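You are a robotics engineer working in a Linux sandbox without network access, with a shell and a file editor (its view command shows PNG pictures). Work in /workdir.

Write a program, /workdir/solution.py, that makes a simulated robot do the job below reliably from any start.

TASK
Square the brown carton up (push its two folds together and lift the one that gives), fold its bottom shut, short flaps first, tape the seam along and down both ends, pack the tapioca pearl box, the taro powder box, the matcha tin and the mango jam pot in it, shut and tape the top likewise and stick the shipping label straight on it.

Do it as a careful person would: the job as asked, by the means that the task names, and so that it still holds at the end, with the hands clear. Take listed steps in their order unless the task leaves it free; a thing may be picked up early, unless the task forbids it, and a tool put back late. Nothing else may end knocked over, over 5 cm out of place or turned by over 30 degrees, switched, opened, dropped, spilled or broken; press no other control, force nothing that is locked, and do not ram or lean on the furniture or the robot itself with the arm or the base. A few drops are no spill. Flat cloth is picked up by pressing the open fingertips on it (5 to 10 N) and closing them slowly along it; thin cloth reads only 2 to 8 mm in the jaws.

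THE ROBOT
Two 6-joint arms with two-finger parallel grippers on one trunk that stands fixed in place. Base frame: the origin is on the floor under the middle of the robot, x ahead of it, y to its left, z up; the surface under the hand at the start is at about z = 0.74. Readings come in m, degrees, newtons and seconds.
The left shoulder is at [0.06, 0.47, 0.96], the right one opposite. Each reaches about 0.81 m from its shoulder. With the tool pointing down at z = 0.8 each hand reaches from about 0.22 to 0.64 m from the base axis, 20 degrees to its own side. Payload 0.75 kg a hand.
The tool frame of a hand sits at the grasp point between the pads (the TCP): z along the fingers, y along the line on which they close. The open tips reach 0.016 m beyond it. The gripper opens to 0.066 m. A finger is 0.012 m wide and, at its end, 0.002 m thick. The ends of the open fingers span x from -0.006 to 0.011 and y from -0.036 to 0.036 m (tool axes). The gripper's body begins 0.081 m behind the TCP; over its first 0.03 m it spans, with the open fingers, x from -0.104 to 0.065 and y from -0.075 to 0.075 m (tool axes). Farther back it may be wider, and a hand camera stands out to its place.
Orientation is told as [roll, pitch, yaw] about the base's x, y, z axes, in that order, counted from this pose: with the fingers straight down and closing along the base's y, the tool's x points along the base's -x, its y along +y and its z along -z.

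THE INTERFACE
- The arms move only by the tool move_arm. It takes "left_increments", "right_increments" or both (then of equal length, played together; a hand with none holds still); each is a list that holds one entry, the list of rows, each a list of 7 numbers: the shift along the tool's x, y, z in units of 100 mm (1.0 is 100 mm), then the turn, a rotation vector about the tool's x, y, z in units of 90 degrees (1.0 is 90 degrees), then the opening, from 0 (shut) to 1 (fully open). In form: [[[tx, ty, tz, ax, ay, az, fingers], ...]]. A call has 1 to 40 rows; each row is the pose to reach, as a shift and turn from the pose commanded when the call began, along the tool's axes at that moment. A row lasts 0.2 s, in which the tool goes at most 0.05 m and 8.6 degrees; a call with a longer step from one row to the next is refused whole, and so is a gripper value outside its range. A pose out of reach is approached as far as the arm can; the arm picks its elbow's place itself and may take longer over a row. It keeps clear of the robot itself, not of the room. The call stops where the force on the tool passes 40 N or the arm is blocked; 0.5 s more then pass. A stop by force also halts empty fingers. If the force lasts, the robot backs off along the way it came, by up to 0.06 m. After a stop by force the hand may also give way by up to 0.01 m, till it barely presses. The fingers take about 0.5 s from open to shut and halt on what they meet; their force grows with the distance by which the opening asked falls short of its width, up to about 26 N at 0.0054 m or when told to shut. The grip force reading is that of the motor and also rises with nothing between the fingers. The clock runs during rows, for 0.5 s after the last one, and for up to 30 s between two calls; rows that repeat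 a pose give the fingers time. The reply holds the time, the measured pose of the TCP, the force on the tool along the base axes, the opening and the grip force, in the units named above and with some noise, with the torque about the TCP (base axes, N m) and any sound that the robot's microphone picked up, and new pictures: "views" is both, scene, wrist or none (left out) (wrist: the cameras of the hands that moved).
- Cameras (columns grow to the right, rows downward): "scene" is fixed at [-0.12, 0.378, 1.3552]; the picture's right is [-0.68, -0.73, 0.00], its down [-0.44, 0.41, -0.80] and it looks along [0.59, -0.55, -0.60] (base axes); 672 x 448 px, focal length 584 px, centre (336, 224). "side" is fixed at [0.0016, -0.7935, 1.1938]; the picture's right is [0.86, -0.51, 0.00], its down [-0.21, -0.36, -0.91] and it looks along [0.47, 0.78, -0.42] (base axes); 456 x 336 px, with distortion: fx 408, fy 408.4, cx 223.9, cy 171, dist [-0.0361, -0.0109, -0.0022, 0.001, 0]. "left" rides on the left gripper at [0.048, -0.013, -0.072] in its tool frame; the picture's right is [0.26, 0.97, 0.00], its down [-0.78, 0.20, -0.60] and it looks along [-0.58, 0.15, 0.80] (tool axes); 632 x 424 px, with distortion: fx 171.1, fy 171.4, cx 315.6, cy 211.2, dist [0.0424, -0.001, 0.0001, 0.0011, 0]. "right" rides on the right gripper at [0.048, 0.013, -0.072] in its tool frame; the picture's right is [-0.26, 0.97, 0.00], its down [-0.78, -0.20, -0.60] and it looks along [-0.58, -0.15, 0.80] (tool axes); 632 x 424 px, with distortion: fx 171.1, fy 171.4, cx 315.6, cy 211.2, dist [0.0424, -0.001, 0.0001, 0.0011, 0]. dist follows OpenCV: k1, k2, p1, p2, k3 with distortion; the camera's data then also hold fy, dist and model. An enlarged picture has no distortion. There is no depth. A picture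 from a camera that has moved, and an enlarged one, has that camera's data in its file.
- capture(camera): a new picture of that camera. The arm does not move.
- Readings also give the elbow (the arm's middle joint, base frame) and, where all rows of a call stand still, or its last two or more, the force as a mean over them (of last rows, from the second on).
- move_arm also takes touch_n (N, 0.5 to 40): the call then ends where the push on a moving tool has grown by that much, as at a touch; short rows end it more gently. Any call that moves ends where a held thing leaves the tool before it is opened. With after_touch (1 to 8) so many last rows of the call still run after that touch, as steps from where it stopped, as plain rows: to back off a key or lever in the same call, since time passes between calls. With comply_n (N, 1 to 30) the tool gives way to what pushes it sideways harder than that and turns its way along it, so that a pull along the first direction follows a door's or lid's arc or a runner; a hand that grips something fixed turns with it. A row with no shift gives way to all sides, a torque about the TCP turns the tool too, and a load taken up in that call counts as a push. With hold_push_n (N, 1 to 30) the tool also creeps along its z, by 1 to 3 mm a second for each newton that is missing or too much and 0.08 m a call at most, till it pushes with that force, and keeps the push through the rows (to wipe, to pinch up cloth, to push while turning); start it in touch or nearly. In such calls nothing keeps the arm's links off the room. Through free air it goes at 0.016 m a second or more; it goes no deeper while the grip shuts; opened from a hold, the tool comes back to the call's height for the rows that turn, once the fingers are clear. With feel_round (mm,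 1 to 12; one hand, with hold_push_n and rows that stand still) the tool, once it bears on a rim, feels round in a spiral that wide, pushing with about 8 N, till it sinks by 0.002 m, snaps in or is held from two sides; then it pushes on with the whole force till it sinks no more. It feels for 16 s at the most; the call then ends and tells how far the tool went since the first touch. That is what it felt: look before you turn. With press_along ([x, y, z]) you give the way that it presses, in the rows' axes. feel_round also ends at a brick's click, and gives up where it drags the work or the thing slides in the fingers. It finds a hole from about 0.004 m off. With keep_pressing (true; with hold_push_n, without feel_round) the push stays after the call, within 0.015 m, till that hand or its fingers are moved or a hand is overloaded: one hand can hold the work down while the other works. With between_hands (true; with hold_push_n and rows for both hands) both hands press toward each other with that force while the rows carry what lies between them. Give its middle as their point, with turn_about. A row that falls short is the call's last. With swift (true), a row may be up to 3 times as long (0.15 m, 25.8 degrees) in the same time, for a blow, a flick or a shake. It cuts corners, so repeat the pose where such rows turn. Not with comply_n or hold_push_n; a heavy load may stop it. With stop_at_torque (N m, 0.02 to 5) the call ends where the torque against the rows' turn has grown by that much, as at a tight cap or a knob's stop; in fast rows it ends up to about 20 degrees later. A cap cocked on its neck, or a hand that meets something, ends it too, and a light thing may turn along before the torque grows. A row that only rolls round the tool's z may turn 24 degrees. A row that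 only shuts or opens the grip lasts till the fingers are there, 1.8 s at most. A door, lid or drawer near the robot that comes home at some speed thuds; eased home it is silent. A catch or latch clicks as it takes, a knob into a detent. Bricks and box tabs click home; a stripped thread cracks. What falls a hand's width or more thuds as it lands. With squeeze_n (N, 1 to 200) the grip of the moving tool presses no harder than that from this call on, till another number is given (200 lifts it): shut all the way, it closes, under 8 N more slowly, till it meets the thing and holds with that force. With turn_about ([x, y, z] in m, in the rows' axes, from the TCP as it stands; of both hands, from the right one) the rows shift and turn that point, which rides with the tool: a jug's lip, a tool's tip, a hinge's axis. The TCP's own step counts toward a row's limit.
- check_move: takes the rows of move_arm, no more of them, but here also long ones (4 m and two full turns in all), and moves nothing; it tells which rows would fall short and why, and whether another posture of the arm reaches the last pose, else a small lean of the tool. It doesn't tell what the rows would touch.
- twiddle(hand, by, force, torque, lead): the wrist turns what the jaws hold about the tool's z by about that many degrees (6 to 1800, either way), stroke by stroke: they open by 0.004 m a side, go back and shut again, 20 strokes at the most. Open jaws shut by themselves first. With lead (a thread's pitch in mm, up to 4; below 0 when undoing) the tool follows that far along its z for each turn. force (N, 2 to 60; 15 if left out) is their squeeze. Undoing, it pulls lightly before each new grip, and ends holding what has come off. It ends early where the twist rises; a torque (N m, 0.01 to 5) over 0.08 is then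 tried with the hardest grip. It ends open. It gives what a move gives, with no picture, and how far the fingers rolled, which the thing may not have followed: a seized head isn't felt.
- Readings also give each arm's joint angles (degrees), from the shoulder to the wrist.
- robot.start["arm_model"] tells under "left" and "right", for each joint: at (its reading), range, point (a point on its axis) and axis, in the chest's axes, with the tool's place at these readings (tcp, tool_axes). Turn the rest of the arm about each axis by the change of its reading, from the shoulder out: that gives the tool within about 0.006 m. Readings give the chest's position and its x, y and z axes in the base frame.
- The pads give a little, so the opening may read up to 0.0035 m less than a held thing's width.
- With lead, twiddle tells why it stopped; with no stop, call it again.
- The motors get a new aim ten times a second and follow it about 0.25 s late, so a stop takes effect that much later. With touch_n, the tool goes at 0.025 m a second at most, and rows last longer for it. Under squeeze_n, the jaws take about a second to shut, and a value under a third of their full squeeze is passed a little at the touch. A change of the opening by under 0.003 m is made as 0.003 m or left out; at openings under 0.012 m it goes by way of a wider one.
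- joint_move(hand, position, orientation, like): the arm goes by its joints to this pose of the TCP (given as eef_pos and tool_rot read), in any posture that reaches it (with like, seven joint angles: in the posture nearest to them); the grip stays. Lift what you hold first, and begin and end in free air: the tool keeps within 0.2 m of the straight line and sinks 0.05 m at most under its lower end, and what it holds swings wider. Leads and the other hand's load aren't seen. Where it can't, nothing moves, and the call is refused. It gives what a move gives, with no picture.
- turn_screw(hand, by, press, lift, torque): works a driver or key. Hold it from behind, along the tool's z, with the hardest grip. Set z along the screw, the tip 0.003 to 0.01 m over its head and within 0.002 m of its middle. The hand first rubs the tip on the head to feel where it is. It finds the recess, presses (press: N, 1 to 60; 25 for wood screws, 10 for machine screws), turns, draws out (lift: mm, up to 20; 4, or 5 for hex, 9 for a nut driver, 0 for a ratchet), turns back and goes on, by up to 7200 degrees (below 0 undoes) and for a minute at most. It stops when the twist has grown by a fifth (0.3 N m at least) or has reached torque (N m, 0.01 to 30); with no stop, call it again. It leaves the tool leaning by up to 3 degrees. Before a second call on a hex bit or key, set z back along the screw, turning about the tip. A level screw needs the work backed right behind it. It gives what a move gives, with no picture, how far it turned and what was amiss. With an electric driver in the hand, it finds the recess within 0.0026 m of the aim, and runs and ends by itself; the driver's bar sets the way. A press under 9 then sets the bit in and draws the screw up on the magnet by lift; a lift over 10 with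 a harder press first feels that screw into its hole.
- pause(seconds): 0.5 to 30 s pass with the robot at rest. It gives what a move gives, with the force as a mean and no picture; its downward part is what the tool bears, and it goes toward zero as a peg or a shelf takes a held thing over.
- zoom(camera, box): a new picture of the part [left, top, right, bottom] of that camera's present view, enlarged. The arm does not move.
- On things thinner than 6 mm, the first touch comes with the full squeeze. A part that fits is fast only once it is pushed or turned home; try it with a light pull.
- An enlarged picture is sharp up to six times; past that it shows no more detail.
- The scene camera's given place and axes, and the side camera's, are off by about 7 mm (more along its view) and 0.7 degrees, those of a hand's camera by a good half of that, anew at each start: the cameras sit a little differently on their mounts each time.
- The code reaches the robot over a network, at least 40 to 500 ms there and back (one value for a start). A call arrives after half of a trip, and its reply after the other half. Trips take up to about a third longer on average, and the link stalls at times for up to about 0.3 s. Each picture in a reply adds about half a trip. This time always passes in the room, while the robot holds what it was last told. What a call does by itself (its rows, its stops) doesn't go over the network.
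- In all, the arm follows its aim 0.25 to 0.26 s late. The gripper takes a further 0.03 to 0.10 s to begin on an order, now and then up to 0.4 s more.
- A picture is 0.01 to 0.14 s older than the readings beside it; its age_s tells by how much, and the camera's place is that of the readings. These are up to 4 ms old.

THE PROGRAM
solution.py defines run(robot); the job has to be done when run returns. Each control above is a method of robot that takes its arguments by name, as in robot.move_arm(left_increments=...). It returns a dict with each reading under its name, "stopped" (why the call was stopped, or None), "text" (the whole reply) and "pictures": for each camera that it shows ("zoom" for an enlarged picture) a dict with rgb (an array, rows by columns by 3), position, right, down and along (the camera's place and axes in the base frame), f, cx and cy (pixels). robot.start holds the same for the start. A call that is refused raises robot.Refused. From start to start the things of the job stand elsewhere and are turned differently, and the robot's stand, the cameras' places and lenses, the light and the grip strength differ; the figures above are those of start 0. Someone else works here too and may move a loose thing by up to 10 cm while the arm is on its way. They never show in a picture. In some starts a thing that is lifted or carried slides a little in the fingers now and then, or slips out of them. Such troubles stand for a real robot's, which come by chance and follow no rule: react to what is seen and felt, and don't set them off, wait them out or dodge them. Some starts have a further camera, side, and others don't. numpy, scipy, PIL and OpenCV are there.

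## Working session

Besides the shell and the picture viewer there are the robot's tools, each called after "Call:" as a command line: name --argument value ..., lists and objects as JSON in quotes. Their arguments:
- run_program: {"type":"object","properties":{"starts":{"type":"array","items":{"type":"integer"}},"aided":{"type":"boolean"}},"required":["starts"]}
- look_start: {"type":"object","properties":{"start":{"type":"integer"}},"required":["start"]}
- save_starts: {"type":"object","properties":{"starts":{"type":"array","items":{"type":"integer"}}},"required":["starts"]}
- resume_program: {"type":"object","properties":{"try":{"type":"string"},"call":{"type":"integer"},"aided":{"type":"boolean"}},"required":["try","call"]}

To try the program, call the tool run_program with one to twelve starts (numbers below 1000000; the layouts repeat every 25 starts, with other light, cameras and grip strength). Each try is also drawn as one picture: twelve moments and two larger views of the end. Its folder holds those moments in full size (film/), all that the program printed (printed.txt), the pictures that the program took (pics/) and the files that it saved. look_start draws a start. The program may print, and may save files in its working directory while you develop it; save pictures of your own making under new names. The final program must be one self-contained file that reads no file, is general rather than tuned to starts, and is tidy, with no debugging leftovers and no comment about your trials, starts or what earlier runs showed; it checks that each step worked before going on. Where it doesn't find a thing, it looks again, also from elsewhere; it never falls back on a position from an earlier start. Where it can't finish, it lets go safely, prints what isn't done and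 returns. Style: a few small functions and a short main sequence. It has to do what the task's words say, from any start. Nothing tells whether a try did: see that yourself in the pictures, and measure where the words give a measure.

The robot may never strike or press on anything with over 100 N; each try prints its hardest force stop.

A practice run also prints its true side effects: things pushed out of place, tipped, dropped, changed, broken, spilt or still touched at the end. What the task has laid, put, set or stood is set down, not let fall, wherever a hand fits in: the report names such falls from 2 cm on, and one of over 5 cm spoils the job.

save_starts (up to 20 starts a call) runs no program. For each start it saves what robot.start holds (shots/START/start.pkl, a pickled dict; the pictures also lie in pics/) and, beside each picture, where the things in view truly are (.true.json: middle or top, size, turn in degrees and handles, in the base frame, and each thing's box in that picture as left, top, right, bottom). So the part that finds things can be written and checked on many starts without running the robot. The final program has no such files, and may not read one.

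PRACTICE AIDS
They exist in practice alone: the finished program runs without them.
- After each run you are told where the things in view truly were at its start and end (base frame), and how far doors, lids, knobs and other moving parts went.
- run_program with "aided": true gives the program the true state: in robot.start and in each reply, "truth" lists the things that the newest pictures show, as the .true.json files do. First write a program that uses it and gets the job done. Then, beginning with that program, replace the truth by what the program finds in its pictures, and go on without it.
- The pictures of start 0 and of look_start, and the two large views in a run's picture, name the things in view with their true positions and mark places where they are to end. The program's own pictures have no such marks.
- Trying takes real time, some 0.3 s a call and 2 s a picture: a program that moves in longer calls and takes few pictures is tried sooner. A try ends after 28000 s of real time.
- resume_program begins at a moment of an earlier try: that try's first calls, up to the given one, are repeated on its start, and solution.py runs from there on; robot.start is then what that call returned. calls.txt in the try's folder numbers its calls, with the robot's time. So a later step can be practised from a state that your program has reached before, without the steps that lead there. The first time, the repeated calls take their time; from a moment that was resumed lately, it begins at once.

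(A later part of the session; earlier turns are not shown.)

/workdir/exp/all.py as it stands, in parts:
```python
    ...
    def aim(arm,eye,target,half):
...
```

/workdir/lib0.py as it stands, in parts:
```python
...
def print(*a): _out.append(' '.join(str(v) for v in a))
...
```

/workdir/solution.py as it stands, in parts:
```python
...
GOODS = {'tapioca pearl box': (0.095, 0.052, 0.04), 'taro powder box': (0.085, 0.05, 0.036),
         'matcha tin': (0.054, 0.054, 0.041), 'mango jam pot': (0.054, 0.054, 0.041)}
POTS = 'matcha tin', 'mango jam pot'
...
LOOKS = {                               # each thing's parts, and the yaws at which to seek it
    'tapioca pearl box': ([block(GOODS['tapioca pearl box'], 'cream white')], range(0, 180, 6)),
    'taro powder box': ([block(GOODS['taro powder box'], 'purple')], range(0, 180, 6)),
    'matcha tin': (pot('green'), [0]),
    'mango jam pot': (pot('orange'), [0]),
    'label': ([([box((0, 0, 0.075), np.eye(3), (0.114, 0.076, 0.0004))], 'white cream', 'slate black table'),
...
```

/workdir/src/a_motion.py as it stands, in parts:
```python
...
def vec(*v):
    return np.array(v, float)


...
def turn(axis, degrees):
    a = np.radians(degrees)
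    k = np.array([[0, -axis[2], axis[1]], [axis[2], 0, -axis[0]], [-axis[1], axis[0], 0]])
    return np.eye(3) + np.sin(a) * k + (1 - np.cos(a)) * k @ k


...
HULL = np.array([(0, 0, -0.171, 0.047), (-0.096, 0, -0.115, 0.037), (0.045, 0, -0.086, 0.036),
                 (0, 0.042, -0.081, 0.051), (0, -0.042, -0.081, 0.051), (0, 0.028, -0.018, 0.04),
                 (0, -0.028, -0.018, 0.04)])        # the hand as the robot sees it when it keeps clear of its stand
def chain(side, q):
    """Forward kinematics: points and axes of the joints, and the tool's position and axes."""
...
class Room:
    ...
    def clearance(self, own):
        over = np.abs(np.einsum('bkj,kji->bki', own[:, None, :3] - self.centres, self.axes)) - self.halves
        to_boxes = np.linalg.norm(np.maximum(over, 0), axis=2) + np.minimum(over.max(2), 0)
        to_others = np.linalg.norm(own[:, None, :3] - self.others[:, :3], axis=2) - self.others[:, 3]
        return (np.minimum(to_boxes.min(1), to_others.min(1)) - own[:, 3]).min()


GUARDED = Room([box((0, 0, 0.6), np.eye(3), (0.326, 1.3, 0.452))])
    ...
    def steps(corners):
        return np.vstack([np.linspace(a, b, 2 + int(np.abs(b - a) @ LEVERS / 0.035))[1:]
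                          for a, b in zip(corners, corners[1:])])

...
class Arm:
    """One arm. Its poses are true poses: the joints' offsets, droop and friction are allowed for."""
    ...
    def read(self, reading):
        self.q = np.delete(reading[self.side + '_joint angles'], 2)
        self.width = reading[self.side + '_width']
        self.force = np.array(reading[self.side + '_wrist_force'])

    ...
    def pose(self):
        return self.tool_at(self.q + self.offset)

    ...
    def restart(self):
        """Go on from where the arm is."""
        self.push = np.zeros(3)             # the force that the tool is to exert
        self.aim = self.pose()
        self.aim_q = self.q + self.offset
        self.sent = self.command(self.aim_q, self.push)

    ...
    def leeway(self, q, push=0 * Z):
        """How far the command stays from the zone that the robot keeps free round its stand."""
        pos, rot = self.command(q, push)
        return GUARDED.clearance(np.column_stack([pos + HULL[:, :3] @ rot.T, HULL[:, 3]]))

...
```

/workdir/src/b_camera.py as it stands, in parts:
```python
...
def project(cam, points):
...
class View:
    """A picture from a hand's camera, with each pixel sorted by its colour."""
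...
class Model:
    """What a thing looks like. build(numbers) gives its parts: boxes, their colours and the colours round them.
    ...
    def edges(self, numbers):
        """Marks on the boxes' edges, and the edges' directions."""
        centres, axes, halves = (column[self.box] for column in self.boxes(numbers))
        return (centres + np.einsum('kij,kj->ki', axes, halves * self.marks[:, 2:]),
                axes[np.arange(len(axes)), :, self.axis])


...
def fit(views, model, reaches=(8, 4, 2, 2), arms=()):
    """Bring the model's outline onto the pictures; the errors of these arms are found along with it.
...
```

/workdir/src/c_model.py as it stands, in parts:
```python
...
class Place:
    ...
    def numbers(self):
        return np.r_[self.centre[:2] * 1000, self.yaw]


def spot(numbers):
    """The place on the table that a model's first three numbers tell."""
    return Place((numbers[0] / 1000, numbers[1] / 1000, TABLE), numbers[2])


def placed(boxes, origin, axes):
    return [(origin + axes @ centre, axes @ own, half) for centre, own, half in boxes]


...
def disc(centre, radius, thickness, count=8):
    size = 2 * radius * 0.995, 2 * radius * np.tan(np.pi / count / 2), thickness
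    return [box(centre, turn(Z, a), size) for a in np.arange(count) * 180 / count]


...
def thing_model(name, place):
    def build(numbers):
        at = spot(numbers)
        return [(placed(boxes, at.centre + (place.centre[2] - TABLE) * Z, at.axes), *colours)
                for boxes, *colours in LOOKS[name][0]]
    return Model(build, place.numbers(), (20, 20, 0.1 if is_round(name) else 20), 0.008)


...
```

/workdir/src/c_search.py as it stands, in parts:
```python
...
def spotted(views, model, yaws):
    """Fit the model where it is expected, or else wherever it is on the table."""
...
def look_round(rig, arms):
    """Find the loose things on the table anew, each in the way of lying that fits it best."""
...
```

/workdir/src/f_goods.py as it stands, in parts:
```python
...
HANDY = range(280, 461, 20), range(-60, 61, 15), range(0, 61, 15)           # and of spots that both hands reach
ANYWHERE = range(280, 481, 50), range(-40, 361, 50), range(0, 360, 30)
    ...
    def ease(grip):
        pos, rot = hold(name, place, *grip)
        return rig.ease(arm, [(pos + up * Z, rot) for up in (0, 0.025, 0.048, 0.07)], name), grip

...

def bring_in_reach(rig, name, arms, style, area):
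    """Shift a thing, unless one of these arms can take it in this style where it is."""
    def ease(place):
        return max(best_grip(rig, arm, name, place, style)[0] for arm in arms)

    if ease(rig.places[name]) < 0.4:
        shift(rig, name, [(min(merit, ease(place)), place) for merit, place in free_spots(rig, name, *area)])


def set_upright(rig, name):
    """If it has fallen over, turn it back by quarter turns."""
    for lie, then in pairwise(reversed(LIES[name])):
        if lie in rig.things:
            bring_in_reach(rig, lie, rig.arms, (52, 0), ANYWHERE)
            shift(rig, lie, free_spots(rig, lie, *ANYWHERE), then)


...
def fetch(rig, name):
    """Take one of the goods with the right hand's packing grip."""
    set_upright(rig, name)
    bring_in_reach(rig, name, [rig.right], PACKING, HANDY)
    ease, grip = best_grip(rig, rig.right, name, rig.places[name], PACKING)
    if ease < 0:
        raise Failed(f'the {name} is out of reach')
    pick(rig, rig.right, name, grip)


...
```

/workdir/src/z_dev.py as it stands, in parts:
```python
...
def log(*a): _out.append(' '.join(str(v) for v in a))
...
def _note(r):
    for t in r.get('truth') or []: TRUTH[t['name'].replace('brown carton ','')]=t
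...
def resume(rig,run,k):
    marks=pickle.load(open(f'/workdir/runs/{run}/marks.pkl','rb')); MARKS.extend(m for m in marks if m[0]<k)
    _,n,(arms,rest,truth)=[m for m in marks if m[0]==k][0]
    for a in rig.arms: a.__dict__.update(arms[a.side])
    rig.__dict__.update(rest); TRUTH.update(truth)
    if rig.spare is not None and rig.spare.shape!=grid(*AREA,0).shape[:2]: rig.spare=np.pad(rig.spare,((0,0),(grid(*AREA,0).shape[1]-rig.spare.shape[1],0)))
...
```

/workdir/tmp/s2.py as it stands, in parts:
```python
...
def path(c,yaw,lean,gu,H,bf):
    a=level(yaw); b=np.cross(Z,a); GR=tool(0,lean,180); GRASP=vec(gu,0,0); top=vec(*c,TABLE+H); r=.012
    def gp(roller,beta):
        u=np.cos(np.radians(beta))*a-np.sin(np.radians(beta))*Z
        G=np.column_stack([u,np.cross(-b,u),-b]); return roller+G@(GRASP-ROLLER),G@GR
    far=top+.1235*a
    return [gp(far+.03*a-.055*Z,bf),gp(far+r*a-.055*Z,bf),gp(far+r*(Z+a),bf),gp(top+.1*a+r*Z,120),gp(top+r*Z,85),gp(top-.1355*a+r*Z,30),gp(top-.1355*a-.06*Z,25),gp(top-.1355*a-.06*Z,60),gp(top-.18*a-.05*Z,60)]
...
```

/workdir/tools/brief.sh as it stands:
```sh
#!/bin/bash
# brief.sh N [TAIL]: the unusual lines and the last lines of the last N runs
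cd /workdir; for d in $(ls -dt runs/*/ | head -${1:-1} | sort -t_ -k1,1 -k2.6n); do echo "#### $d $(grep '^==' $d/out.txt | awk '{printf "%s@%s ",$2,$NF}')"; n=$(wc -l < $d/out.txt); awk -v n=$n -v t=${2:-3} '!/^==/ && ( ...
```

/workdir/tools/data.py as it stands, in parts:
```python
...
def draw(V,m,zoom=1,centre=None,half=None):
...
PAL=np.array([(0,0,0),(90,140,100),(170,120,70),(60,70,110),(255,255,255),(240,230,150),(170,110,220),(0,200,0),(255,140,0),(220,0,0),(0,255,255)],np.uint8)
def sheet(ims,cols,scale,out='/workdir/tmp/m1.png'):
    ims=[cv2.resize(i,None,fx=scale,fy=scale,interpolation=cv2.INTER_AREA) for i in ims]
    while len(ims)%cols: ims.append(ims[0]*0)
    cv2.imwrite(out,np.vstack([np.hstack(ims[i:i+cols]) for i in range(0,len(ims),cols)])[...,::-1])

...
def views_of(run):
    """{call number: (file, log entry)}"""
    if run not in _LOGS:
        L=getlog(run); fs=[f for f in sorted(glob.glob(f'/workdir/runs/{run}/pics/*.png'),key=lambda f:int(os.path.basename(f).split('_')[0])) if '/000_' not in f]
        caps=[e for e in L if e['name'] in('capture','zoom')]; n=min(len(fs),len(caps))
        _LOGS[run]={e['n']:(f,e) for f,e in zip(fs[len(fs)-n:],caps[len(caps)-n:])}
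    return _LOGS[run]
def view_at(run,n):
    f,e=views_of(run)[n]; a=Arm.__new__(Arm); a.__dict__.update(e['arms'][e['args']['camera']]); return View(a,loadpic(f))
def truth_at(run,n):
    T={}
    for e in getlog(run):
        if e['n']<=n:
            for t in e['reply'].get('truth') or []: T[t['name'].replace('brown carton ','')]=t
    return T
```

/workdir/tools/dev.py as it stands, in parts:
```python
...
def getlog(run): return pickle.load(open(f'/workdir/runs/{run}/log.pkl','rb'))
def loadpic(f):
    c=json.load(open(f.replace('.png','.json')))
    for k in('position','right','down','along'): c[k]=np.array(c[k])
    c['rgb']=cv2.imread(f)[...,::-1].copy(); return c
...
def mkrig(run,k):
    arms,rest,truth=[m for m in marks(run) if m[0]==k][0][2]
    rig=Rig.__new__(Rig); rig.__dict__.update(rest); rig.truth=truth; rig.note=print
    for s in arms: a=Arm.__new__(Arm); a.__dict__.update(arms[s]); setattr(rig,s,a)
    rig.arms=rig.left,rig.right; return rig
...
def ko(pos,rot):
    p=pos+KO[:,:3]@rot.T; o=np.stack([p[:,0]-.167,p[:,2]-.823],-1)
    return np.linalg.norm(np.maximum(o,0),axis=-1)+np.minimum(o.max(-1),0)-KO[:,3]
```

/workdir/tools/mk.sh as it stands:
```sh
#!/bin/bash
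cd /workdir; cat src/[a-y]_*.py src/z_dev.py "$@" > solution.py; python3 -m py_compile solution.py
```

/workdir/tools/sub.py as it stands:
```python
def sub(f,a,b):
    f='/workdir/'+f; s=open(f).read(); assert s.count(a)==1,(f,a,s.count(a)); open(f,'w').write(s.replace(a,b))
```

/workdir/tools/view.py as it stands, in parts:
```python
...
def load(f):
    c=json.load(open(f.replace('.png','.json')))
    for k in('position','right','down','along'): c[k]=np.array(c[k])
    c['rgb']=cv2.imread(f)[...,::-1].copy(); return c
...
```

```bash
cd /workdir && cat > tools/lies.py <<'E'
exec(open('/workdir/tools/data.py').read())
from multiprocessing import Pool
import time
def rounds(run):
    """the views of each look_round"""
    out=[]; last=-99
    for n,(f,e) in views_of(run).items():
        if any(s[0]=='look_round' for s in e.get('site',[])):
            if n-last>9: out.append([])
            out[-1].append(n); last=n
    return out
def ev(job):
    run,ns=job; V=[view_at(run,n) for n in ns]; T=truth_at(run,ns[-1]); out=[]
    for name in GOODS:
        t=T[name]; c=vec(*t['centre']); s=''
        if c[2]>.79 or abs(c[2]-.74-SIZES[name][2]/2-.007)<.0015 and t['tilt']<5: continue
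        for lie in LIES[name]:
            m=thing_model(lie,spot((0,0,0))); ok=spotted(V,m,LOOKS[lie][1])
            s+=f" | {m.share:.2f}"+(f" d{np.linalg.norm(m.numbers[:2]-c[:2]*1e3):.0f} y{m.numbers[2]:.0f}" if ok else '')
        out.append(f"{run} {ns[0]} {len(ns)}v {name[:4]} z{c[2]} tilt {t['tilt']} yaw {t['yaw']:.0f}"+s)
    return '\n'.join(out)
jobs=[(r.split('/')[-2],ns) for p in sys.argv[1:] for r in sorted(glob.glob(f'/workdir/runs/{p}/')) if os.path.exists(r+'log.pkl') for ns in rounds(r.split('/')[-2])]
with Pool(2) as P:
    for l in P.imap(ev,jobs):
        if l: print(l,flush=True)
E
time python3 tools/lies.py '114_start7' '114_start310'
```

```text
114_start7 454 15v mang z0.767 tilt 88 yaw 60 | 0.18 | 0.67 d9 y-28 | 0.22
114_start7 523 14v mang z0.767 tilt 88 yaw 60 | 0.15 | 0.67 d9 y-28 | 0.26
114_start7 588 14v mang z0.767 tilt 88 yaw 60 | 0.17 | 0.68 d9 y-28 | 0.23
114_start310 414 15v matc z0.766 tilt 88 yaw -166 | 0.13 | 0.70 d6 y-63 | 0.31
114_start310 414 15v mang z0.76 tilt 0 yaw -175 | 0.62 d5 y-0 | 0.23 | 0.42 d6 y-0
114_start310 483 14v matc z0.766 tilt 88 yaw -166 | 0.13 | 0.72 d6 y-63 | 0.27
114_start310 483 14v mang z0.76 tilt 0 yaw -175 | 0.67 d5 y0 | 0.28 | 0.46 d6 y0
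114_start310 545 13v matc z0.766 tilt 88 yaw -166 | 0.07 | 0.66 d6 y-62 | 0.29
114_start310 545 13v mang z0.76 tilt 0 yaw -175 | 0.76 d5 y-0 | 0.27 | 0.49 d4 y-0
real	0m31.693s
user	0m56.113s
sys	0m0.704s
```

```bash
cd /workdir && cat > exp/tip1.py <<'E'
def main(rig):
    run,k,name=('114_start7',14,'mango jam pot') if abs(TRUTH.get('mango jam pot',{'centre':[0,0]})['centre'][0]-.279)<.01 else ('114_start310',13,'matcha tin')
    resume(rig,run,k); _note(rig.robot.start)
    for a in rig.arms: a.read(rig.robot.start); a.restart(); a.lost=True
    del rig.things[name]; look_round(rig,rig.arms); steps(rig,k,k)
E
tools/mk.sh exp/tip1.py; python3 - <<'E'
import pickle
for r,a in(('114_start7',444),('114_start310',404)):
    for e in pickle.load(open(f'/workdir/runs/{r}/log.pkl','rb'))[a-1:a+12]: print(r,e['n'],e['name'],[s[0] for s in e['site'][-5:]], 'truth' in e['reply'] and [t['name'][:5] for t in e['reply']['truth'] or [] if 'carton' not in t['name']])
E
```

```text
114_start7 444 move_arm ['pack', 'fetch', 'shift', 'put', 'move'] ['tapio', 'taro ', 'match', 'mango', 'shipp']
114_start7 445 move_arm ['steps', 'attempt', 'back_off', 'go', 'move'] ['tapio', 'taro ', 'match', 'mango', 'shipp']
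114_start7 446 move_arm ['steps', 'attempt', 'back_off', 'go', 'move'] ['tapio', 'taro ', 'match', 'mango', 'shipp']
114_start7 447 move_arm ['steps', 'attempt', 'back_off', 'go', 'move'] ['tapio', 'taro ', 'match', 'mango', 'shipp']
114_start7 448 move_arm ['steps', 'attempt', 'back_off', 'go', 'move'] ['tapio', 'taro ', 'match', 'mango', 'shipp']
114_start7 449 move_arm ['steps', 'attempt', 'back_off', 'go', 'move'] ['tapio', 'taro ', 'match', 'mango', 'shipp']
114_start7 450 move_arm ['steps', 'attempt', 'back_off', 'go', 'move'] ['tapio', 'taro ', 'match', 'mango', 'shipp']
114_start7 451 joint_move ['attempt', 'look_round', 'tour', 'travel', 'anchor'] ['tapio', 'taro ', 'match', 'mango', 'shipp']
114_start7 452 move_arm ['attempt', 'look_round', 'tour', 'travel', 'move'] ['tapio', 'taro ', 'match', 'mango', 'shipp', 'red t']
114_start7 453 pause ['steps', 'attempt', 'look_round', 'tour', 'look'] ['tapio', 'taro ', 'match', 'mango', 'shipp', 'red t']
114_start7 454 capture ['steps', 'attempt', 'look_round', 'tour', 'look'] ['tapio', 'taro ', 'match', 'mango', 'shipp', 'red t']
114_start7 455 move_arm ['attempt', 'look_round', 'tour', 'travel', 'move'] ['tapio', 'taro ', 'match', 'mango', 'shipp', 'red t']
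114_start7 456 pause ['steps', 'attempt', 'look_round', 'tour', 'look'] ['tapio', 'taro ', 'match', 'mango', 'shipp', 'red t']
114_start310 404 move_arm ['pack', 'fetch', 'shift', 'put', 'move'] ['tapio', 'taro ', 'match', 'mango', 'shipp']
114_start310 405 move_arm ['steps', 'attempt', 'back_off', 'go', 'move'] ['tapio', 'taro ', 'match', 'mango', 'shipp']
114_start310 406 move_arm ['steps', 'attempt', 'back_off', 'go', 'move'] ['tapio', 'taro ', 'match', 'mango', 'shipp']
114_start310 407 move_arm ['steps', 'attempt', 'back_off', 'go', 'move'] ['tapio', 'taro ', 'match', 'mango', 'shipp']
114_start310 408 move_arm ['steps', 'attempt', 'back_off', 'go', 'move'] ['tapio', 'taro ', 'match', 'mango', 'shipp']
114_start310 409 move_arm ['steps', 'attempt', 'back_off', 'go', 'move'] ['tapio', 'taro ', 'match', 'mango', 'shipp']
114_start310 410 move_arm ['steps', 'attempt', 'back_off', 'go', 'move'] ['tapio', 'taro ', 'match', 'mango', 'shipp']
114_start310 411 joint_move ['attempt', 'look_round', 'tour', 'travel', 'anchor'] ['tapio', 'taro ', 'match', 'mango', 'shipp']
114_start310 412 move_arm ['attempt', 'look_round', 'tour', 'travel', 'move'] ['tapio', 'taro ', 'match', 'mango', 'shipp', 'label']
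114_start310 413 pause ['steps', 'attempt', 'look_round', 'tour', 'look'] ['tapio', 'taro ', 'match', 'mango', 'shipp', 'label']
114_start310 414 capture ['steps', 'attempt', 'look_round', 'tour', 'look'] ['tapio', 'taro ', 'match', 'mango', 'shipp', 'label']
114_start310 415 move_arm ['attempt', 'look_round', 'tour', 'travel', 'move'] ['tapio', 'taro ', 'match', 'mango', 'shipp']
114_start310 416 pause ['steps', 'attempt', 'look_round', 'tour', 'look'] ['tapio', 'taro ', 'match', 'mango', 'shipp']
```

Call:
resume_program --try "114_start7" --call 450 --aided true

```text
start 7: the program ran to its end; ended at 1581 s after 268 calls; force stops 0; side effects: none; picture: runs/115_start7/film.png
truly, at the start (base frame, m): brown carton middle [0.391, -0.183, 0.742], turned -71.0 degrees; tapioca pearl box middle [0.312, 0.067, 0.76], turned 28.0 degrees; brown carton inside top [0.349, -0.198, 0.828], turned -71.0 degrees; taro powder box middle [0.413, 0.025, 0.758], turned -99.0 degrees; matcha tin middle [0.345, 0.171, 0.76], turned -125.0 degrees; mango jam pot middle [0.454, 0.136, 0.76], turned 55.0 degrees; shipping label middle [0.603, 0.041, 0.815], turned -109.0 degrees; brown carton left wall middle [0.379, -0.15, 0.749], turned to 2.0 degrees (shut 90.0, open 0.0); brown carton left bottom flap middle [0.294, -0.18, 0.749], turned to 0.0 degrees (shut 90.0, open 0.0); brown carton front bottom flap middle [0.302, -0.214, 0.742], turned to 0.0 degrees (shut 90.0, open 0.0); brown carton left top flap middle [0.464, -0.12, 0.749], turned to 0.0 degrees (shut 90.0, open 0.0); brown carton front top flap middle [0.479, -0.152, 0.742], turned to 0.0 degrees (shut 90.0, open 0.0); brown carton back wall middle [0.447, -0.343, 0.752], turned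 to 178.0 degrees (shut 90.0, open 0.0); brown carton back bottom flap middle [0.359, -0.374, 0.752], turned to 0.0 degrees (shut 90.0, open 0.0); brown carton back top flap middle [0.536, -0.312, 0.752], turned to 0.0 degrees (shut 90.0, open 0.0); brown carton right wall middle [0.459, -0.377, 0.745], turned to 2.0 degrees (shut 90.0, open 0.0)
truly, at the end (base frame, m): brown carton middle [0.377, -0.122, 0.792], turned -24.0 degrees; tapioca pearl box middle [0.409, -0.189, 0.767], turned -26.0 degrees; brown carton inside top [0.342, -0.201, 0.748], turned -24.0 degrees; taro powder box middle [0.375, -0.26, 0.765], turned 156.0 degrees; matcha tin middle [0.298, -0.142, 0.768], turned 75.0 degrees; mango jam pot middle [0.279, 0.033, 0.767], turned 60.0 degrees; shipping label middle [0.603, 0.041, 0.815], turned -109.0 degrees; brown carton left top flap middle [0.231, -0.152, 0.882], turned to 0.7 degrees (shut 90.0, open 0.0); brown carton front top flap middle [0.377, -0.121, 0.886], turned to -1.2 degrees (shut 90.0, open 0.0); brown carton left wall middle [0.231, -0.152, 0.792], turned to 89.8 degrees (shut 90.0, open 0.0); brown carton back top flap middle [0.307, -0.282, 0.886], turned to -1.4 degrees (shut 90.0, open 0.0); brown carton left bottom flap middle [0.27, -0.17, 0.745], turned to 89.8 degrees (shut 90.0, open 0.0); brown carton right top flap middle [0.454, -0.25, 0.882], turned to 0.0 degrees (shut 90.0, open 0.0); brown carton front bottom flap middle [0.36, -0.161, 0.742], turned to 90.1 degrees (shut 90.0, open 0.0); brown carton back wall middle [0.307, -0.281, 0.792], turned to 90.2 degrees (shut 90.0, open 0.0); brown carton back bottom flap middle [0.325, -0.241, 0.742], turned to 90.0 degrees (shut 90.0, open 0.0)
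truly, parts that move: brown carton left wall turns from 90 (shut) to 0 (open) degrees: 2 at the start, 2 to 135 on the way, 89.8 at the end; brown carton left bottom flap turns from 90 (shut) to 0 (open) degrees: 0 at the start, 0 to 138.4 on the way, 89.8 at the end; brown carton front bottom flap turns from 90 (shut) to 0 (open) degrees: 0 at the start, -7.4 to 90.4 on the way, 90.1 at the end; brown carton left top flap turns from 90 (shut) to 0 (open) degrees: 0 at the start, 0 to 1.2 on the way, 0.7 at the end; brown carton front top flap turns from 90 (shut) to 0 (open) degrees: 0 at the start, -1.4 to 2.6 on the way, -1.2 at the end; brown carton back wall turns from 90 (shut) to 0 (open) degrees: 178 at the start, 45 to 178 on the way, 90.2 at the end; brown carton back bottom flap turns from 90 (shut) to 0 (open) degrees: 0 at the start, -4.1 to 90.4 on the way, 90 at the end; brown carton back top flap turns from 90 (shut) to 0 (open) degrees: 0 at the start, -9.2 to 1.4 on the way, -1.4 at the end
Trying again: something is in the way of the hand at the mango jam pot on its side.
Trying again: something is in the way of the hand at the mango jam pot on its side.
Trying again: something is in the way of the hand at the mango jam pot on its side.
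```

```bash
cd /workdir && tools/brief.sh 1 22
```

```text
#### runs/115_start7/ 14@477 
[489] TEXT left hand out of reach, approached as far as the arm can: row 5 (row 5: the arm would meet the robot's body; short by 0.005 m and 0.0 degrees)
[489] RETRY Failed('something is in the way of the hand at the mango jam pot on its side')
[544] round tape gun [ 372.3 -642.7   -0. ] share 0.85
[544] round mango jam pot on its side [288.1  33.9 -28.1] share 0.71
[550] carton 349 -199 -25 92 sh 0.98 e 7 2 -1  
[550] plan mango jam pot on its side left (0, 52, 0, 0, 0) [280.  10.  60.] (0, 52, 0, 0, 0, 90)
[554] mango  287 35 -29 sh 0.44 e 8 2 -29  
[556] TEXT left hand out of reach, approached as far as the arm can: row 5 (row 5: the arm would meet the robot's body; short by 0.005 m and 0.0 degrees)
[556] RETRY Failed('something is in the way of the hand at the mango jam pot on its side')
[611] round tape gun [ 372.2 -642.7   -0.1] share 0.84
[611] round mango jam pot on its side [288.1  33.9 -28.1] share 0.73
[617] carton 349 -199 -25 92 sh 0.94 e 7 2 -1  
[617] plan mango jam pot on its side left (0, 52, 0, 0, 0) [280.  10.  60.] (0, 52, 0, 0, 0, 90)
[621] mango  287 35 -29 sh 0.48 e 8 2 -29  
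[623] TEXT left hand out of reach, approached as far as the arm can: row 5 (row 5: the arm would meet the robot's body; short by 0.005 m and 0.0 degrees)
[623] RETRY Failed('something is in the way of the hand at the mango jam pot on its side')
[678] round tape gun [ 372.3 -642.8    0. ] share 0.85
[678] round mango jam pot on its side [288.1  33.9 -28.2] share 0.72
[684] carton 349 -199 -25 92 sh 0.96 e 7 2 -1  
[684] plan mango jam pot on its side left (0, 52, 0, 0, 0) [280.  10.  60.] (0, 52, 0, 0, 0, 90)
[688] mango  287 35 -29 sh 0.50 e 8 2 -29  
[690] TEXT left hand out of reach, approached as far as the arm can: row 5 (row 5: the arm would meet the robot's body; short by 0.005 m and 0.0 degrees)
[690] RETRY Failed('something is in the way of the hand at the mango jam pot on its side')
FAIL Failed('something is in the way of the hand at the mango jam pot on its side') attempt:1755 > pack:1446 > fetch:1397 > set_upright:1379 > shift:1358 > pick:1337 > shut_on:1323
```

```bash
cd /workdir && python3 - <<'E'
exec(open('tools/dev.py').read())
L=getlog('115_start7')
for e in L:
    if 485<e['n']<491 and e['name']=='move_arm':
        a=Arm.__new__(Arm); a.__dict__.update(e['arms']['left']); r=e['reply']
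        pos,rot=a.sent; p2,r2=chain('left',a.q)[2:]
        print(e['n'],'aim',a.aim[0],'sent',pos,'read',p2,'true',a.pose()[0],'F',a.force,'q',a.q,'leeway',a.leeway(a.aim_q),e['low'])
        P=pos+HULL[:,:3]@rot.T
        print([round(GUARDED.clearance(np.r_[p,h][None]),4) for p,h in zip(P,HULL[:,3])], 'wrist',pos-.2*rot[:,2], 'KO',ko(pos,rot))
print(a.offset,a.base)
E
cat tmp/ko4.py | head -40
```

```text
488 aim [0.282 0.038 0.822] sent [0.293 0.054 0.822] read [0.293 0.054 0.82 ] true [0.282 0.038 0.821] F [ 0.2 -1.4  1.2] q [ 75.1  28.3 117.8 -95.9  36.6 133.8] leeway 0.010640701391573991 {'left': (np.float64(30.55774735450656), np.int64(4), np.float64(0.010640701391573991))}
[np.float64(0.0568), np.float64(0.1395), np.float64(0.0106), np.float64(0.0516), np.float64(0.0212), np.float64(0.0897), np.float64(0.0655)] wrist [0.152 0.121 0.947] KO [0.054 0.148 0.081 0.058 0.04  0.018]
489 aim [0.282 0.038 0.772] sent [0.297 0.048 0.78 ] read [0.301 0.052 0.785] true [0.289 0.036 0.784] F [ 0.8  5.  11.2] q [  74.6   35.3  116.2 -104.6   39.   147. ] leeway 0.007106423622175388 {'left': (np.float64(27.98329596529979), np.int64(5), np.float64(0.007106423622175388))}
[np.float64(0.011), np.float64(0.1071), np.float64(0.0118), np.float64(0.043), np.float64(0.0071), np.float64(0.0933), np.float64(0.0693)] wrist [0.153 0.116 0.9  ] KO [0.009 0.116 0.084 0.061 0.03  0.003]
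490 aim [0.282 0.038 0.772] sent [0.297 0.048 0.78 ] read [0.301 0.052 0.785] true [0.289 0.036 0.784] F [1.2 5.  9.9] q [  74.6   35.3  116.2 -104.6   39.   147. ] leeway 0.007106423622175388 {'right': (np.float64(50.866122952388125), np.int64(4), np.float64(0.26451066011048935))}
[np.float64(0.011), np.float64(0.1071), np.float64(0.0118), np.float64(0.043), np.float64(0.0071), np.float64(0.0933), np.float64(0.0693)] wrist [0.153 0.116 0.9  ] KO [0.009 0.116 0.084 0.061 0.03  0.003]
[ 1.063  0.202 -0.491 -3.664 -1.428  0.983] [-1.365 -0.736 -1.801]
exec(open('/workdir/tools/dev.py').read())
for run,ns in(('096_start5',(80,81,82,83,84,147)),('096_start8',(95,96,97)),('096_start0',(512,513,514))):
    L=getlog(run)
    for e in L:
        if e['n'] in ns:
            a=e['arms']['left']; pos,rot=a['sent']
            v=GUARDED.clearance(np.column_stack([pos+HULL[:,:3]@rot.T,HULL[:,3]]))
            print(run,e['n'],'lee',round(v*1e3),'aim',a['aim'][0],'sent',pos,'push',a['push'],'short' in e['reply']['text'])
```

```bash
cd /workdir && cat > tmp/ed.py <<'E'
exec(open('/workdir/tools/sub.py').read())
f='src/f_goods.py'
sub(f,"def bring_in_reach(rig, name, arms, style, area):","def bring_in_reach(rig, name, arms, style, area, least):")
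sub(f,"if ease(rig.places[name]) < 0.4:","if ease(rig.places[name]) < least:")
sub(f,"(52, 0), ANYWHERE)","(52, 0), ANYWHERE, 0.9)")
sub(f,"PACKING, HANDY)","PACKING, HANDY, 0.4)")
E
python3 tmp/ed.py; tools/mk.sh exp/tip1.py
```

```text
(no output)
```

Call:
resume_program --try "114_start7" --call 450 --aided true

```text
start 7: the program ran to its end; ended at 1330 s after 161 calls; force stops 0; side effects: none; picture: runs/116_start7/film.png
truly, at the start (base frame, m): brown carton middle [0.391, -0.183, 0.742], turned -71.0 degrees; tapioca pearl box middle [0.312, 0.067, 0.76], turned 28.0 degrees; brown carton inside top [0.349, -0.198, 0.828], turned -71.0 degrees; taro powder box middle [0.413, 0.025, 0.758], turned -99.0 degrees; matcha tin middle [0.345, 0.171, 0.76], turned -125.0 degrees; mango jam pot middle [0.454, 0.136, 0.76], turned 55.0 degrees; shipping label middle [0.603, 0.041, 0.815], turned -109.0 degrees; brown carton left wall middle [0.379, -0.15, 0.749], turned to 2.0 degrees (shut 90.0, open 0.0); brown carton left bottom flap middle [0.294, -0.18, 0.749], turned to 0.0 degrees (shut 90.0, open 0.0); brown carton front bottom flap middle [0.302, -0.214, 0.742], turned to 0.0 degrees (shut 90.0, open 0.0); brown carton left top flap middle [0.464, -0.12, 0.749], turned to 0.0 degrees (shut 90.0, open 0.0); brown carton front top flap middle [0.479, -0.152, 0.742], turned to 0.0 degrees (shut 90.0, open 0.0); brown carton back wall middle [0.447, -0.343, 0.752], turned to 178.0 degrees (shut 90.0, open 0.0); brown carton back bottom flap middle [0.359, -0.374, 0.752], turned to 0.0 degrees (shut 90.0, open 0.0); brown carton back top flap middle [0.536, -0.312, 0.752], turned to 0.0 degrees (shut 90.0, open 0.0); brown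 carton right wall middle [0.459, -0.377, 0.745], turned to 2.0 degrees (shut 90.0, open 0.0)
truly, at the end (base frame, m): brown carton middle [0.377, -0.122, 0.792], turned -24.0 degrees; tapioca pearl box middle [0.409, -0.189, 0.767], turned -26.0 degrees; taro powder box middle [0.375, -0.26, 0.765], turned 156.0 degrees; matcha tin middle [0.302, -0.132, 0.768], turned 76.0 degrees; mango jam pot middle [0.272, -0.209, 0.768], turned -89.0 degrees; shipping label middle [0.603, 0.041, 0.815], turned -109.0 degrees; brown carton left top flap middle [0.231, -0.153, 0.882], turned to 0.7 degrees (shut 90.0, open 0.0); brown carton back top flap middle [0.307, -0.282, 0.886], turned to -1.5 degrees (shut 90.0, open 0.0); brown carton front top flap middle [0.377, -0.121, 0.886], turned to -1.2 degrees (shut 90.0, open 0.0); brown carton right top flap middle [0.454, -0.25, 0.882], turned to 0.0 degrees (shut 90.0, open 0.0); brown carton left wall middle [0.231, -0.153, 0.792], turned to 89.8 degrees (shut 90.0, open 0.0); brown carton back wall middle [0.307, -0.281, 0.792], turned to 90.2 degrees (shut 90.0, open 0.0); brown carton left bottom flap middle [0.27, -0.17, 0.745], turned to 89.8 degrees (shut 90.0, open 0.0); brown carton back bottom flap middle [0.325, -0.242, 0.742], turned to 90.0 degrees (shut 90.0, open 0.0); brown carton front bottom flap middle [0.36, -0.161, 0.742], turned to 90.1 degrees (shut 90.0, open 0.0); brown carton right wall middle [0.454, -0.251, 0.792], turned to 89.8 degrees (shut 90.0, open 0.0)
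truly, parts that move: brown carton left wall turns from 90 (shut) to 0 (open) degrees: 2 at the start, 2 to 89.8 on the way, 89.8 at the end; brown carton left bottom flap turns from 90 (shut) to 0 (open) degrees: 0 at the start, 0 to 89.8 on the way, 89.8 at the end; brown carton front bottom flap turns from 90 (shut) to 0 (open) degrees: 0 at the start, 0 to 90.1 on the way, 90.1 at the end; brown carton left top flap turns from 90 (shut) to 0 (open) degrees: 0 at the start, 0 to 0.7 on the way, 0.7 at the end; brown carton front top flap turns from 90 (shut) to 0 (open) degrees: 0 at the start, -1.2 to 0 on the way, -1.2 at the end; brown carton back wall turns from 90 (shut) to 0 (open) degrees: 178 at the start, 90.2 to 178 on the way, 90.2 at the end; brown carton back bottom flap turns from 90 (shut) to 0 (open) degrees: 0 at the start, 0 to 90 on the way, 90 at the end; brown carton back top flap turns from 90 (shut) to 0 (open) degrees: 0 at the start, -1.5 to 0 on the way, -1.5 at the end
Trying again: an arm was stopped.
```

```bash
cd /workdir && tools/brief.sh 1 16
```

```text
#### runs/116_start7/ 14@477 end@589 
[483] plan mango jam pot on its side left (0, 0, 0, 0, 0) [280.  60. 240.] (0, 0, 0, 0, 0, 0)
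[487] mango  287 34 -29 sh 0.75 e 8 1 -29  
[498] mango  280 60 240 sh 0.63 e 7 2 60  
[498] plan mango jam pot on its side left (0, 52, 0, 0, 0) [280.  10.  60.] (0, 52, 0, 0, 0, 90)
[502] mango  281 60 240 sh 0.42 e 8 2 60  
[514] mango  281 7 60 sh 1.00 e 8 1 60  
[518] mango  282 7 60 sh 0.87 e 9 1 60  
[523] STOP stopped in row 7 (right hand): the held thing left the tool; the commanded pose is now the measured one < attempt pack put travel move
[523] TEXT heard: thud
[523] RETRY Failed('an arm was stopped')
[567] round tape gun [ 372.5 -643.1    0.1] share 0.85
[567] round mango jam pot [286.6  15.4  60. ] share 0.91
[573] carton 349 -199 -24 92 sh 0.98 e 7 2 0  
[577] mango  287 16 60 sh 0.92 e 8 2 60  
[589] inside mango jam pot [ 280.1 -207.8  -24.4] share 0.96
```

```bash
cd /workdir && cat > tmp/pv.py <<'E'
exec(open('/workdir/tools/data.py').read())
ims=[]
for run,n,nums in(('116_start7',502,(281,60,240)),('116_start7',487,(287,34,-29)),('115_start7',554,(287,35,-29)),('116_start7',498,(280,60,240))):
    v=view_at(run,n); m=thing_model('mango jam pot on its side',spot(nums)); fit([v],m,(16,8,4,2,2)); print(m.numbers,m.share,len(m.found[0][0]))
    ims.append(draw([v],m,4,half=45)[0]); c=np.clip(project(v.cam,m.edges(m.numbers)[0].mean(0)),45,(587,379)).astype(int)
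    ims.append(cv2.resize(PAL[v.colours[c[1]-45:c[1]+45,c[0]-45:c[0]+45]],None,fx=4,fy=4,interpolation=cv2.INTER_NEAREST))
sheet(ims,4,1)
E
python3 tmp/pv.py
```

```text
[281.392  59.884 239.712] 0.42301144256223294 51
[287.046  34.242 -29.385] 0.7381694049635186 58
[286.712  34.982 -29.418] 0.4422422510941406 52
[280.32   59.561 240.23 ] 0.6305124814674234 57
```

View /workdir/tmp/m1.png

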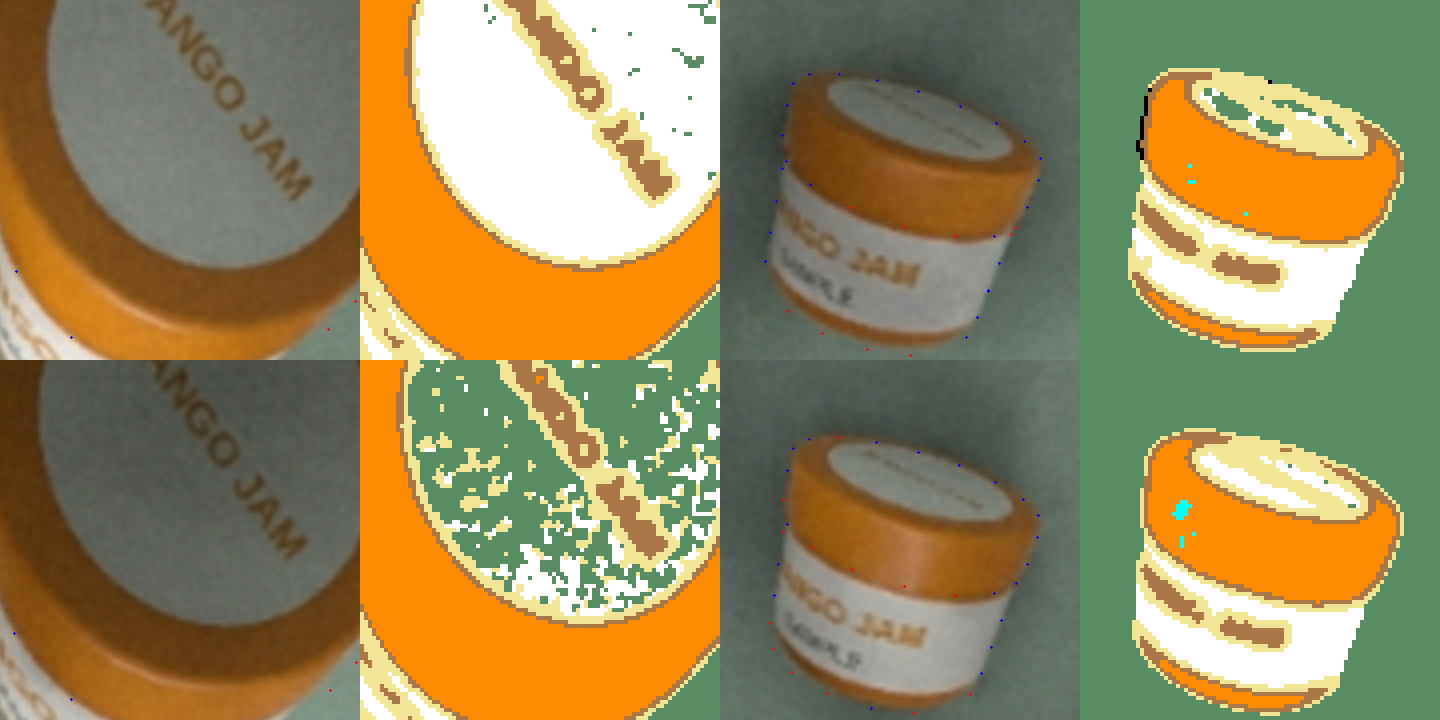

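```bash
cd /workdir && cat > tmp/pf.py <<'E'
exec(open('/workdir/tools/data.py').read())
def mk(colour,nums,p,free):
    def build(n):
        at=spot(n); lo,rj,l0,l1,rl,tilt=n[3:]
        sl=lambda a,b,r:placed(placed(disc(((a+b)/2-20.5)/1e3*Z,r/1e3,(b-a)/1e3),.0266*Z,turn(Y,-90+tilt)),at.centre,at.axes)
        lid,jar=sl(l0,l1,rl),sl(lo,l0,rj)
        return [(jar+lid,colour+' white cream','table card'),(lid,colour,'table card white cream')]
    return Model(build,(*nums,*p),(20,20,20,*[free]*3,.01,free,free*2),.008)
sets=[('116_start7',(502,498),'orange',(281,60,240)),('116_start7',(487,)+tuple(n for n in views_of('116_start7') if n<477),'orange',(287,34,-29)),('115_start7',(554,621),'orange',(287,35,-29)),('114_start310',tuple(n for n in views_of('114_start310') if 410<n<463),'green',(358,34,-63))]
for run,ns,c,nums in sets:
    V=[view_at(run,n) for n in ns]; m=mk(c,nums,(0,26,29,41,27,0),1.5); fit(V,m,(16,8,4,2,2)); print(m.numbers.round(1),round(m.share,2))
for p in((0,26,29,41,27,0),(1,25.8,29,41,27,0),(1,25.8,29,41,27,2),(1,25.8,29,41,27,-2),(1,25.6,29,41,26.7,-2),(1,25.6,29,41,26.7,2),(.7,26,29,40.5,26.8,0)):
    out=[]
    for run,ns,c,nums in sets:
        for n in ns[:2]:
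            m=mk(c,nums,p,.01); fit([view_at(run,n)],m,(16,8,4,2,2)); out.append(round(m.share,2))
    print(p,*out)
E
python3 tmp/pf.py
```

```text
[281.   59.9 240.7   0.   24.9  27.8  41.   26.1   0.8] 0.85
[287.5  34.1 -28.6   1.7  25.2  28.2  41.   26.    0.6] 0.71
[286.   34.8 -28.6   1.   25.3  28.1  41.   25.9   2.1] 0.96
[360.5  34.8 -62.9  -0.2  24.9  30.3  41.   26.3   2.6] 0.73
(0, 26, 29, 41, 27, 0) 0.56 0.72 0.74 0.64 0.48 0.46 0.68 0.0
(1, 25.8, 29, 41, 27, 0) 0.54 0.72 0.71 0.77 0.49 0.6 0.71 0.0
(1, 25.8, 29, 41, 27, 2) 0.53 0.74 0.8 0.73 0.6 0.57 0.7 0.0
(1, 25.8, 29, 41, 27, -2) 0.57 0.72 0.75 0.74 0.55 0.53 0.68 0.0
(1, 25.6, 29, 41, 26.7, -2) 0.81 0.69 0.77 0.73 0.83 0.77 0.65 0.0
(1, 25.6, 29, 41, 26.7, 2) 0.73 0.85 0.89 0.73 0.7 0.75 0.7 0.0
(0.7, 26, 29, 40.5, 26.8, 0) 0.67 0.75 0.79 0.67 0.57 0.66 0.68 0.0
```

```bash
cd /workdir && cat > tmp/pf2.py <<'E'
exec(open('/workdir/tools/data.py').read())
def up(colour,nums,rl,l0,rs):
    def build(n):
        at=spot(n); sl=lambda a,b,r:placed(disc((a+b)/2e3*Z,r/1e3,(b-a)/1e3),at.centre,at.axes)
        return [(sl(l0,41,rl),colour,'table card white cream'),(sl(40.6,41,rs),'white cream',colour)]
    return Model(build,nums,(20,20,.1),.008)
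P=[(27,29,20.5),(26.3,29,20.5),(26.3,28.3,20.5),(26.3,29,20),(26.3,29,21)]
for run in('114_start7','114_start310','114_start4','114_start12','109_start305','109_start311'):
    for name in POTS:
        sv=[n for n in views_of(run) if n<55]; rig=mkrig(run,1); V=[]
        for n in sv:
            f,e=views_of(run)[n]; a=getattr(rig,e['args']['camera']); a.q=e['arms'][a.side]['q']; V.append(View(a,loadpic(f)))
        near=[n for n,(f,e) in views_of(run).items() if 'confirm' in [s[0] for s in e['site']] and 'pick' in [s[0] for s in e['site']]]
        c=lambda n:vec(*truth_at(run,n)[name]['centre']); near=[n for n in near if np.linalg.norm(view_at(run,n).eye-c(n))<.17][:2]
        out=[]
        for VV,nums in [(V,rig.places[name].numbers())]+[([view_at(run,n)],(*c(n)[:2]*1e3+(5,3),0)) for n in near]:
            for p in P: m=up(POTS[name][0],nums,*p); fit(VV,m,(16,8,4,2,2)); out.append('%.2f'%m.share)
            out.append('|')
        print(run,name[:4],*out)
E
python3 tmp/pf2.py
```

```text
114_start7 matc 0.98 0.96 0.97 0.95 0.96 | 0.93 1.00 1.00 1.00 0.80 | 0.88 1.00 1.00 1.00 0.78 |
114_start7 mang 0.80 0.78 0.78 0.79 0.73 | 0.00 0.00 0.00 0.00 0.00 | 0.90 1.00 1.00 1.00 0.81 |
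114_start310 matc 0.91 0.90 0.91 0.90 0.89 | 0.76 0.92 0.89 0.89 0.71 |
114_start310 mang 0.78 0.76 0.77 0.76 0.74 |
114_start4 matc 0.90 0.89 0.88 0.88 0.89 | 1.00 0.93 0.93 0.81 0.83 | 0.80 1.00 1.00 1.00 0.76 |
114_start4 mang 0.85 0.82 0.82 0.84 0.81 | 1.00 0.98 1.00 1.00 0.80 | 0.90 0.90 0.90 0.92 0.71 |
114_start12 matc 0.92 0.92 0.91 0.92 0.88 | 0.00 0.00 0.00 0.00 0.00 | 0.00 0.00 0.00 0.00 0.00 |
114_start12 mang 0.94 0.82 0.82 0.78 0.79 | 0.00 0.00 0.00 0.00 0.00 | 0.00 0.00 0.00 0.00 0.00 |
109_start305 matc 0.94 0.94 0.94 0.94 0.90 |
109_start305 mang 0.86 0.87 0.84 0.85 0.86 | 1.00 0.93 0.95 0.86 0.95 | 1.00 0.98 0.98 0.98 0.81 |
109_start311 matc 0.92 0.91 0.91 0.89 0.90 | 0.98 0.71 0.71 0.68 0.68 | 0.96 0.98 1.00 1.00 0.82 |
109_start311 mang 0.91 0.88 0.88 0.90 0.86 | 0.92 0.92 0.92 0.92 0.78 |
```

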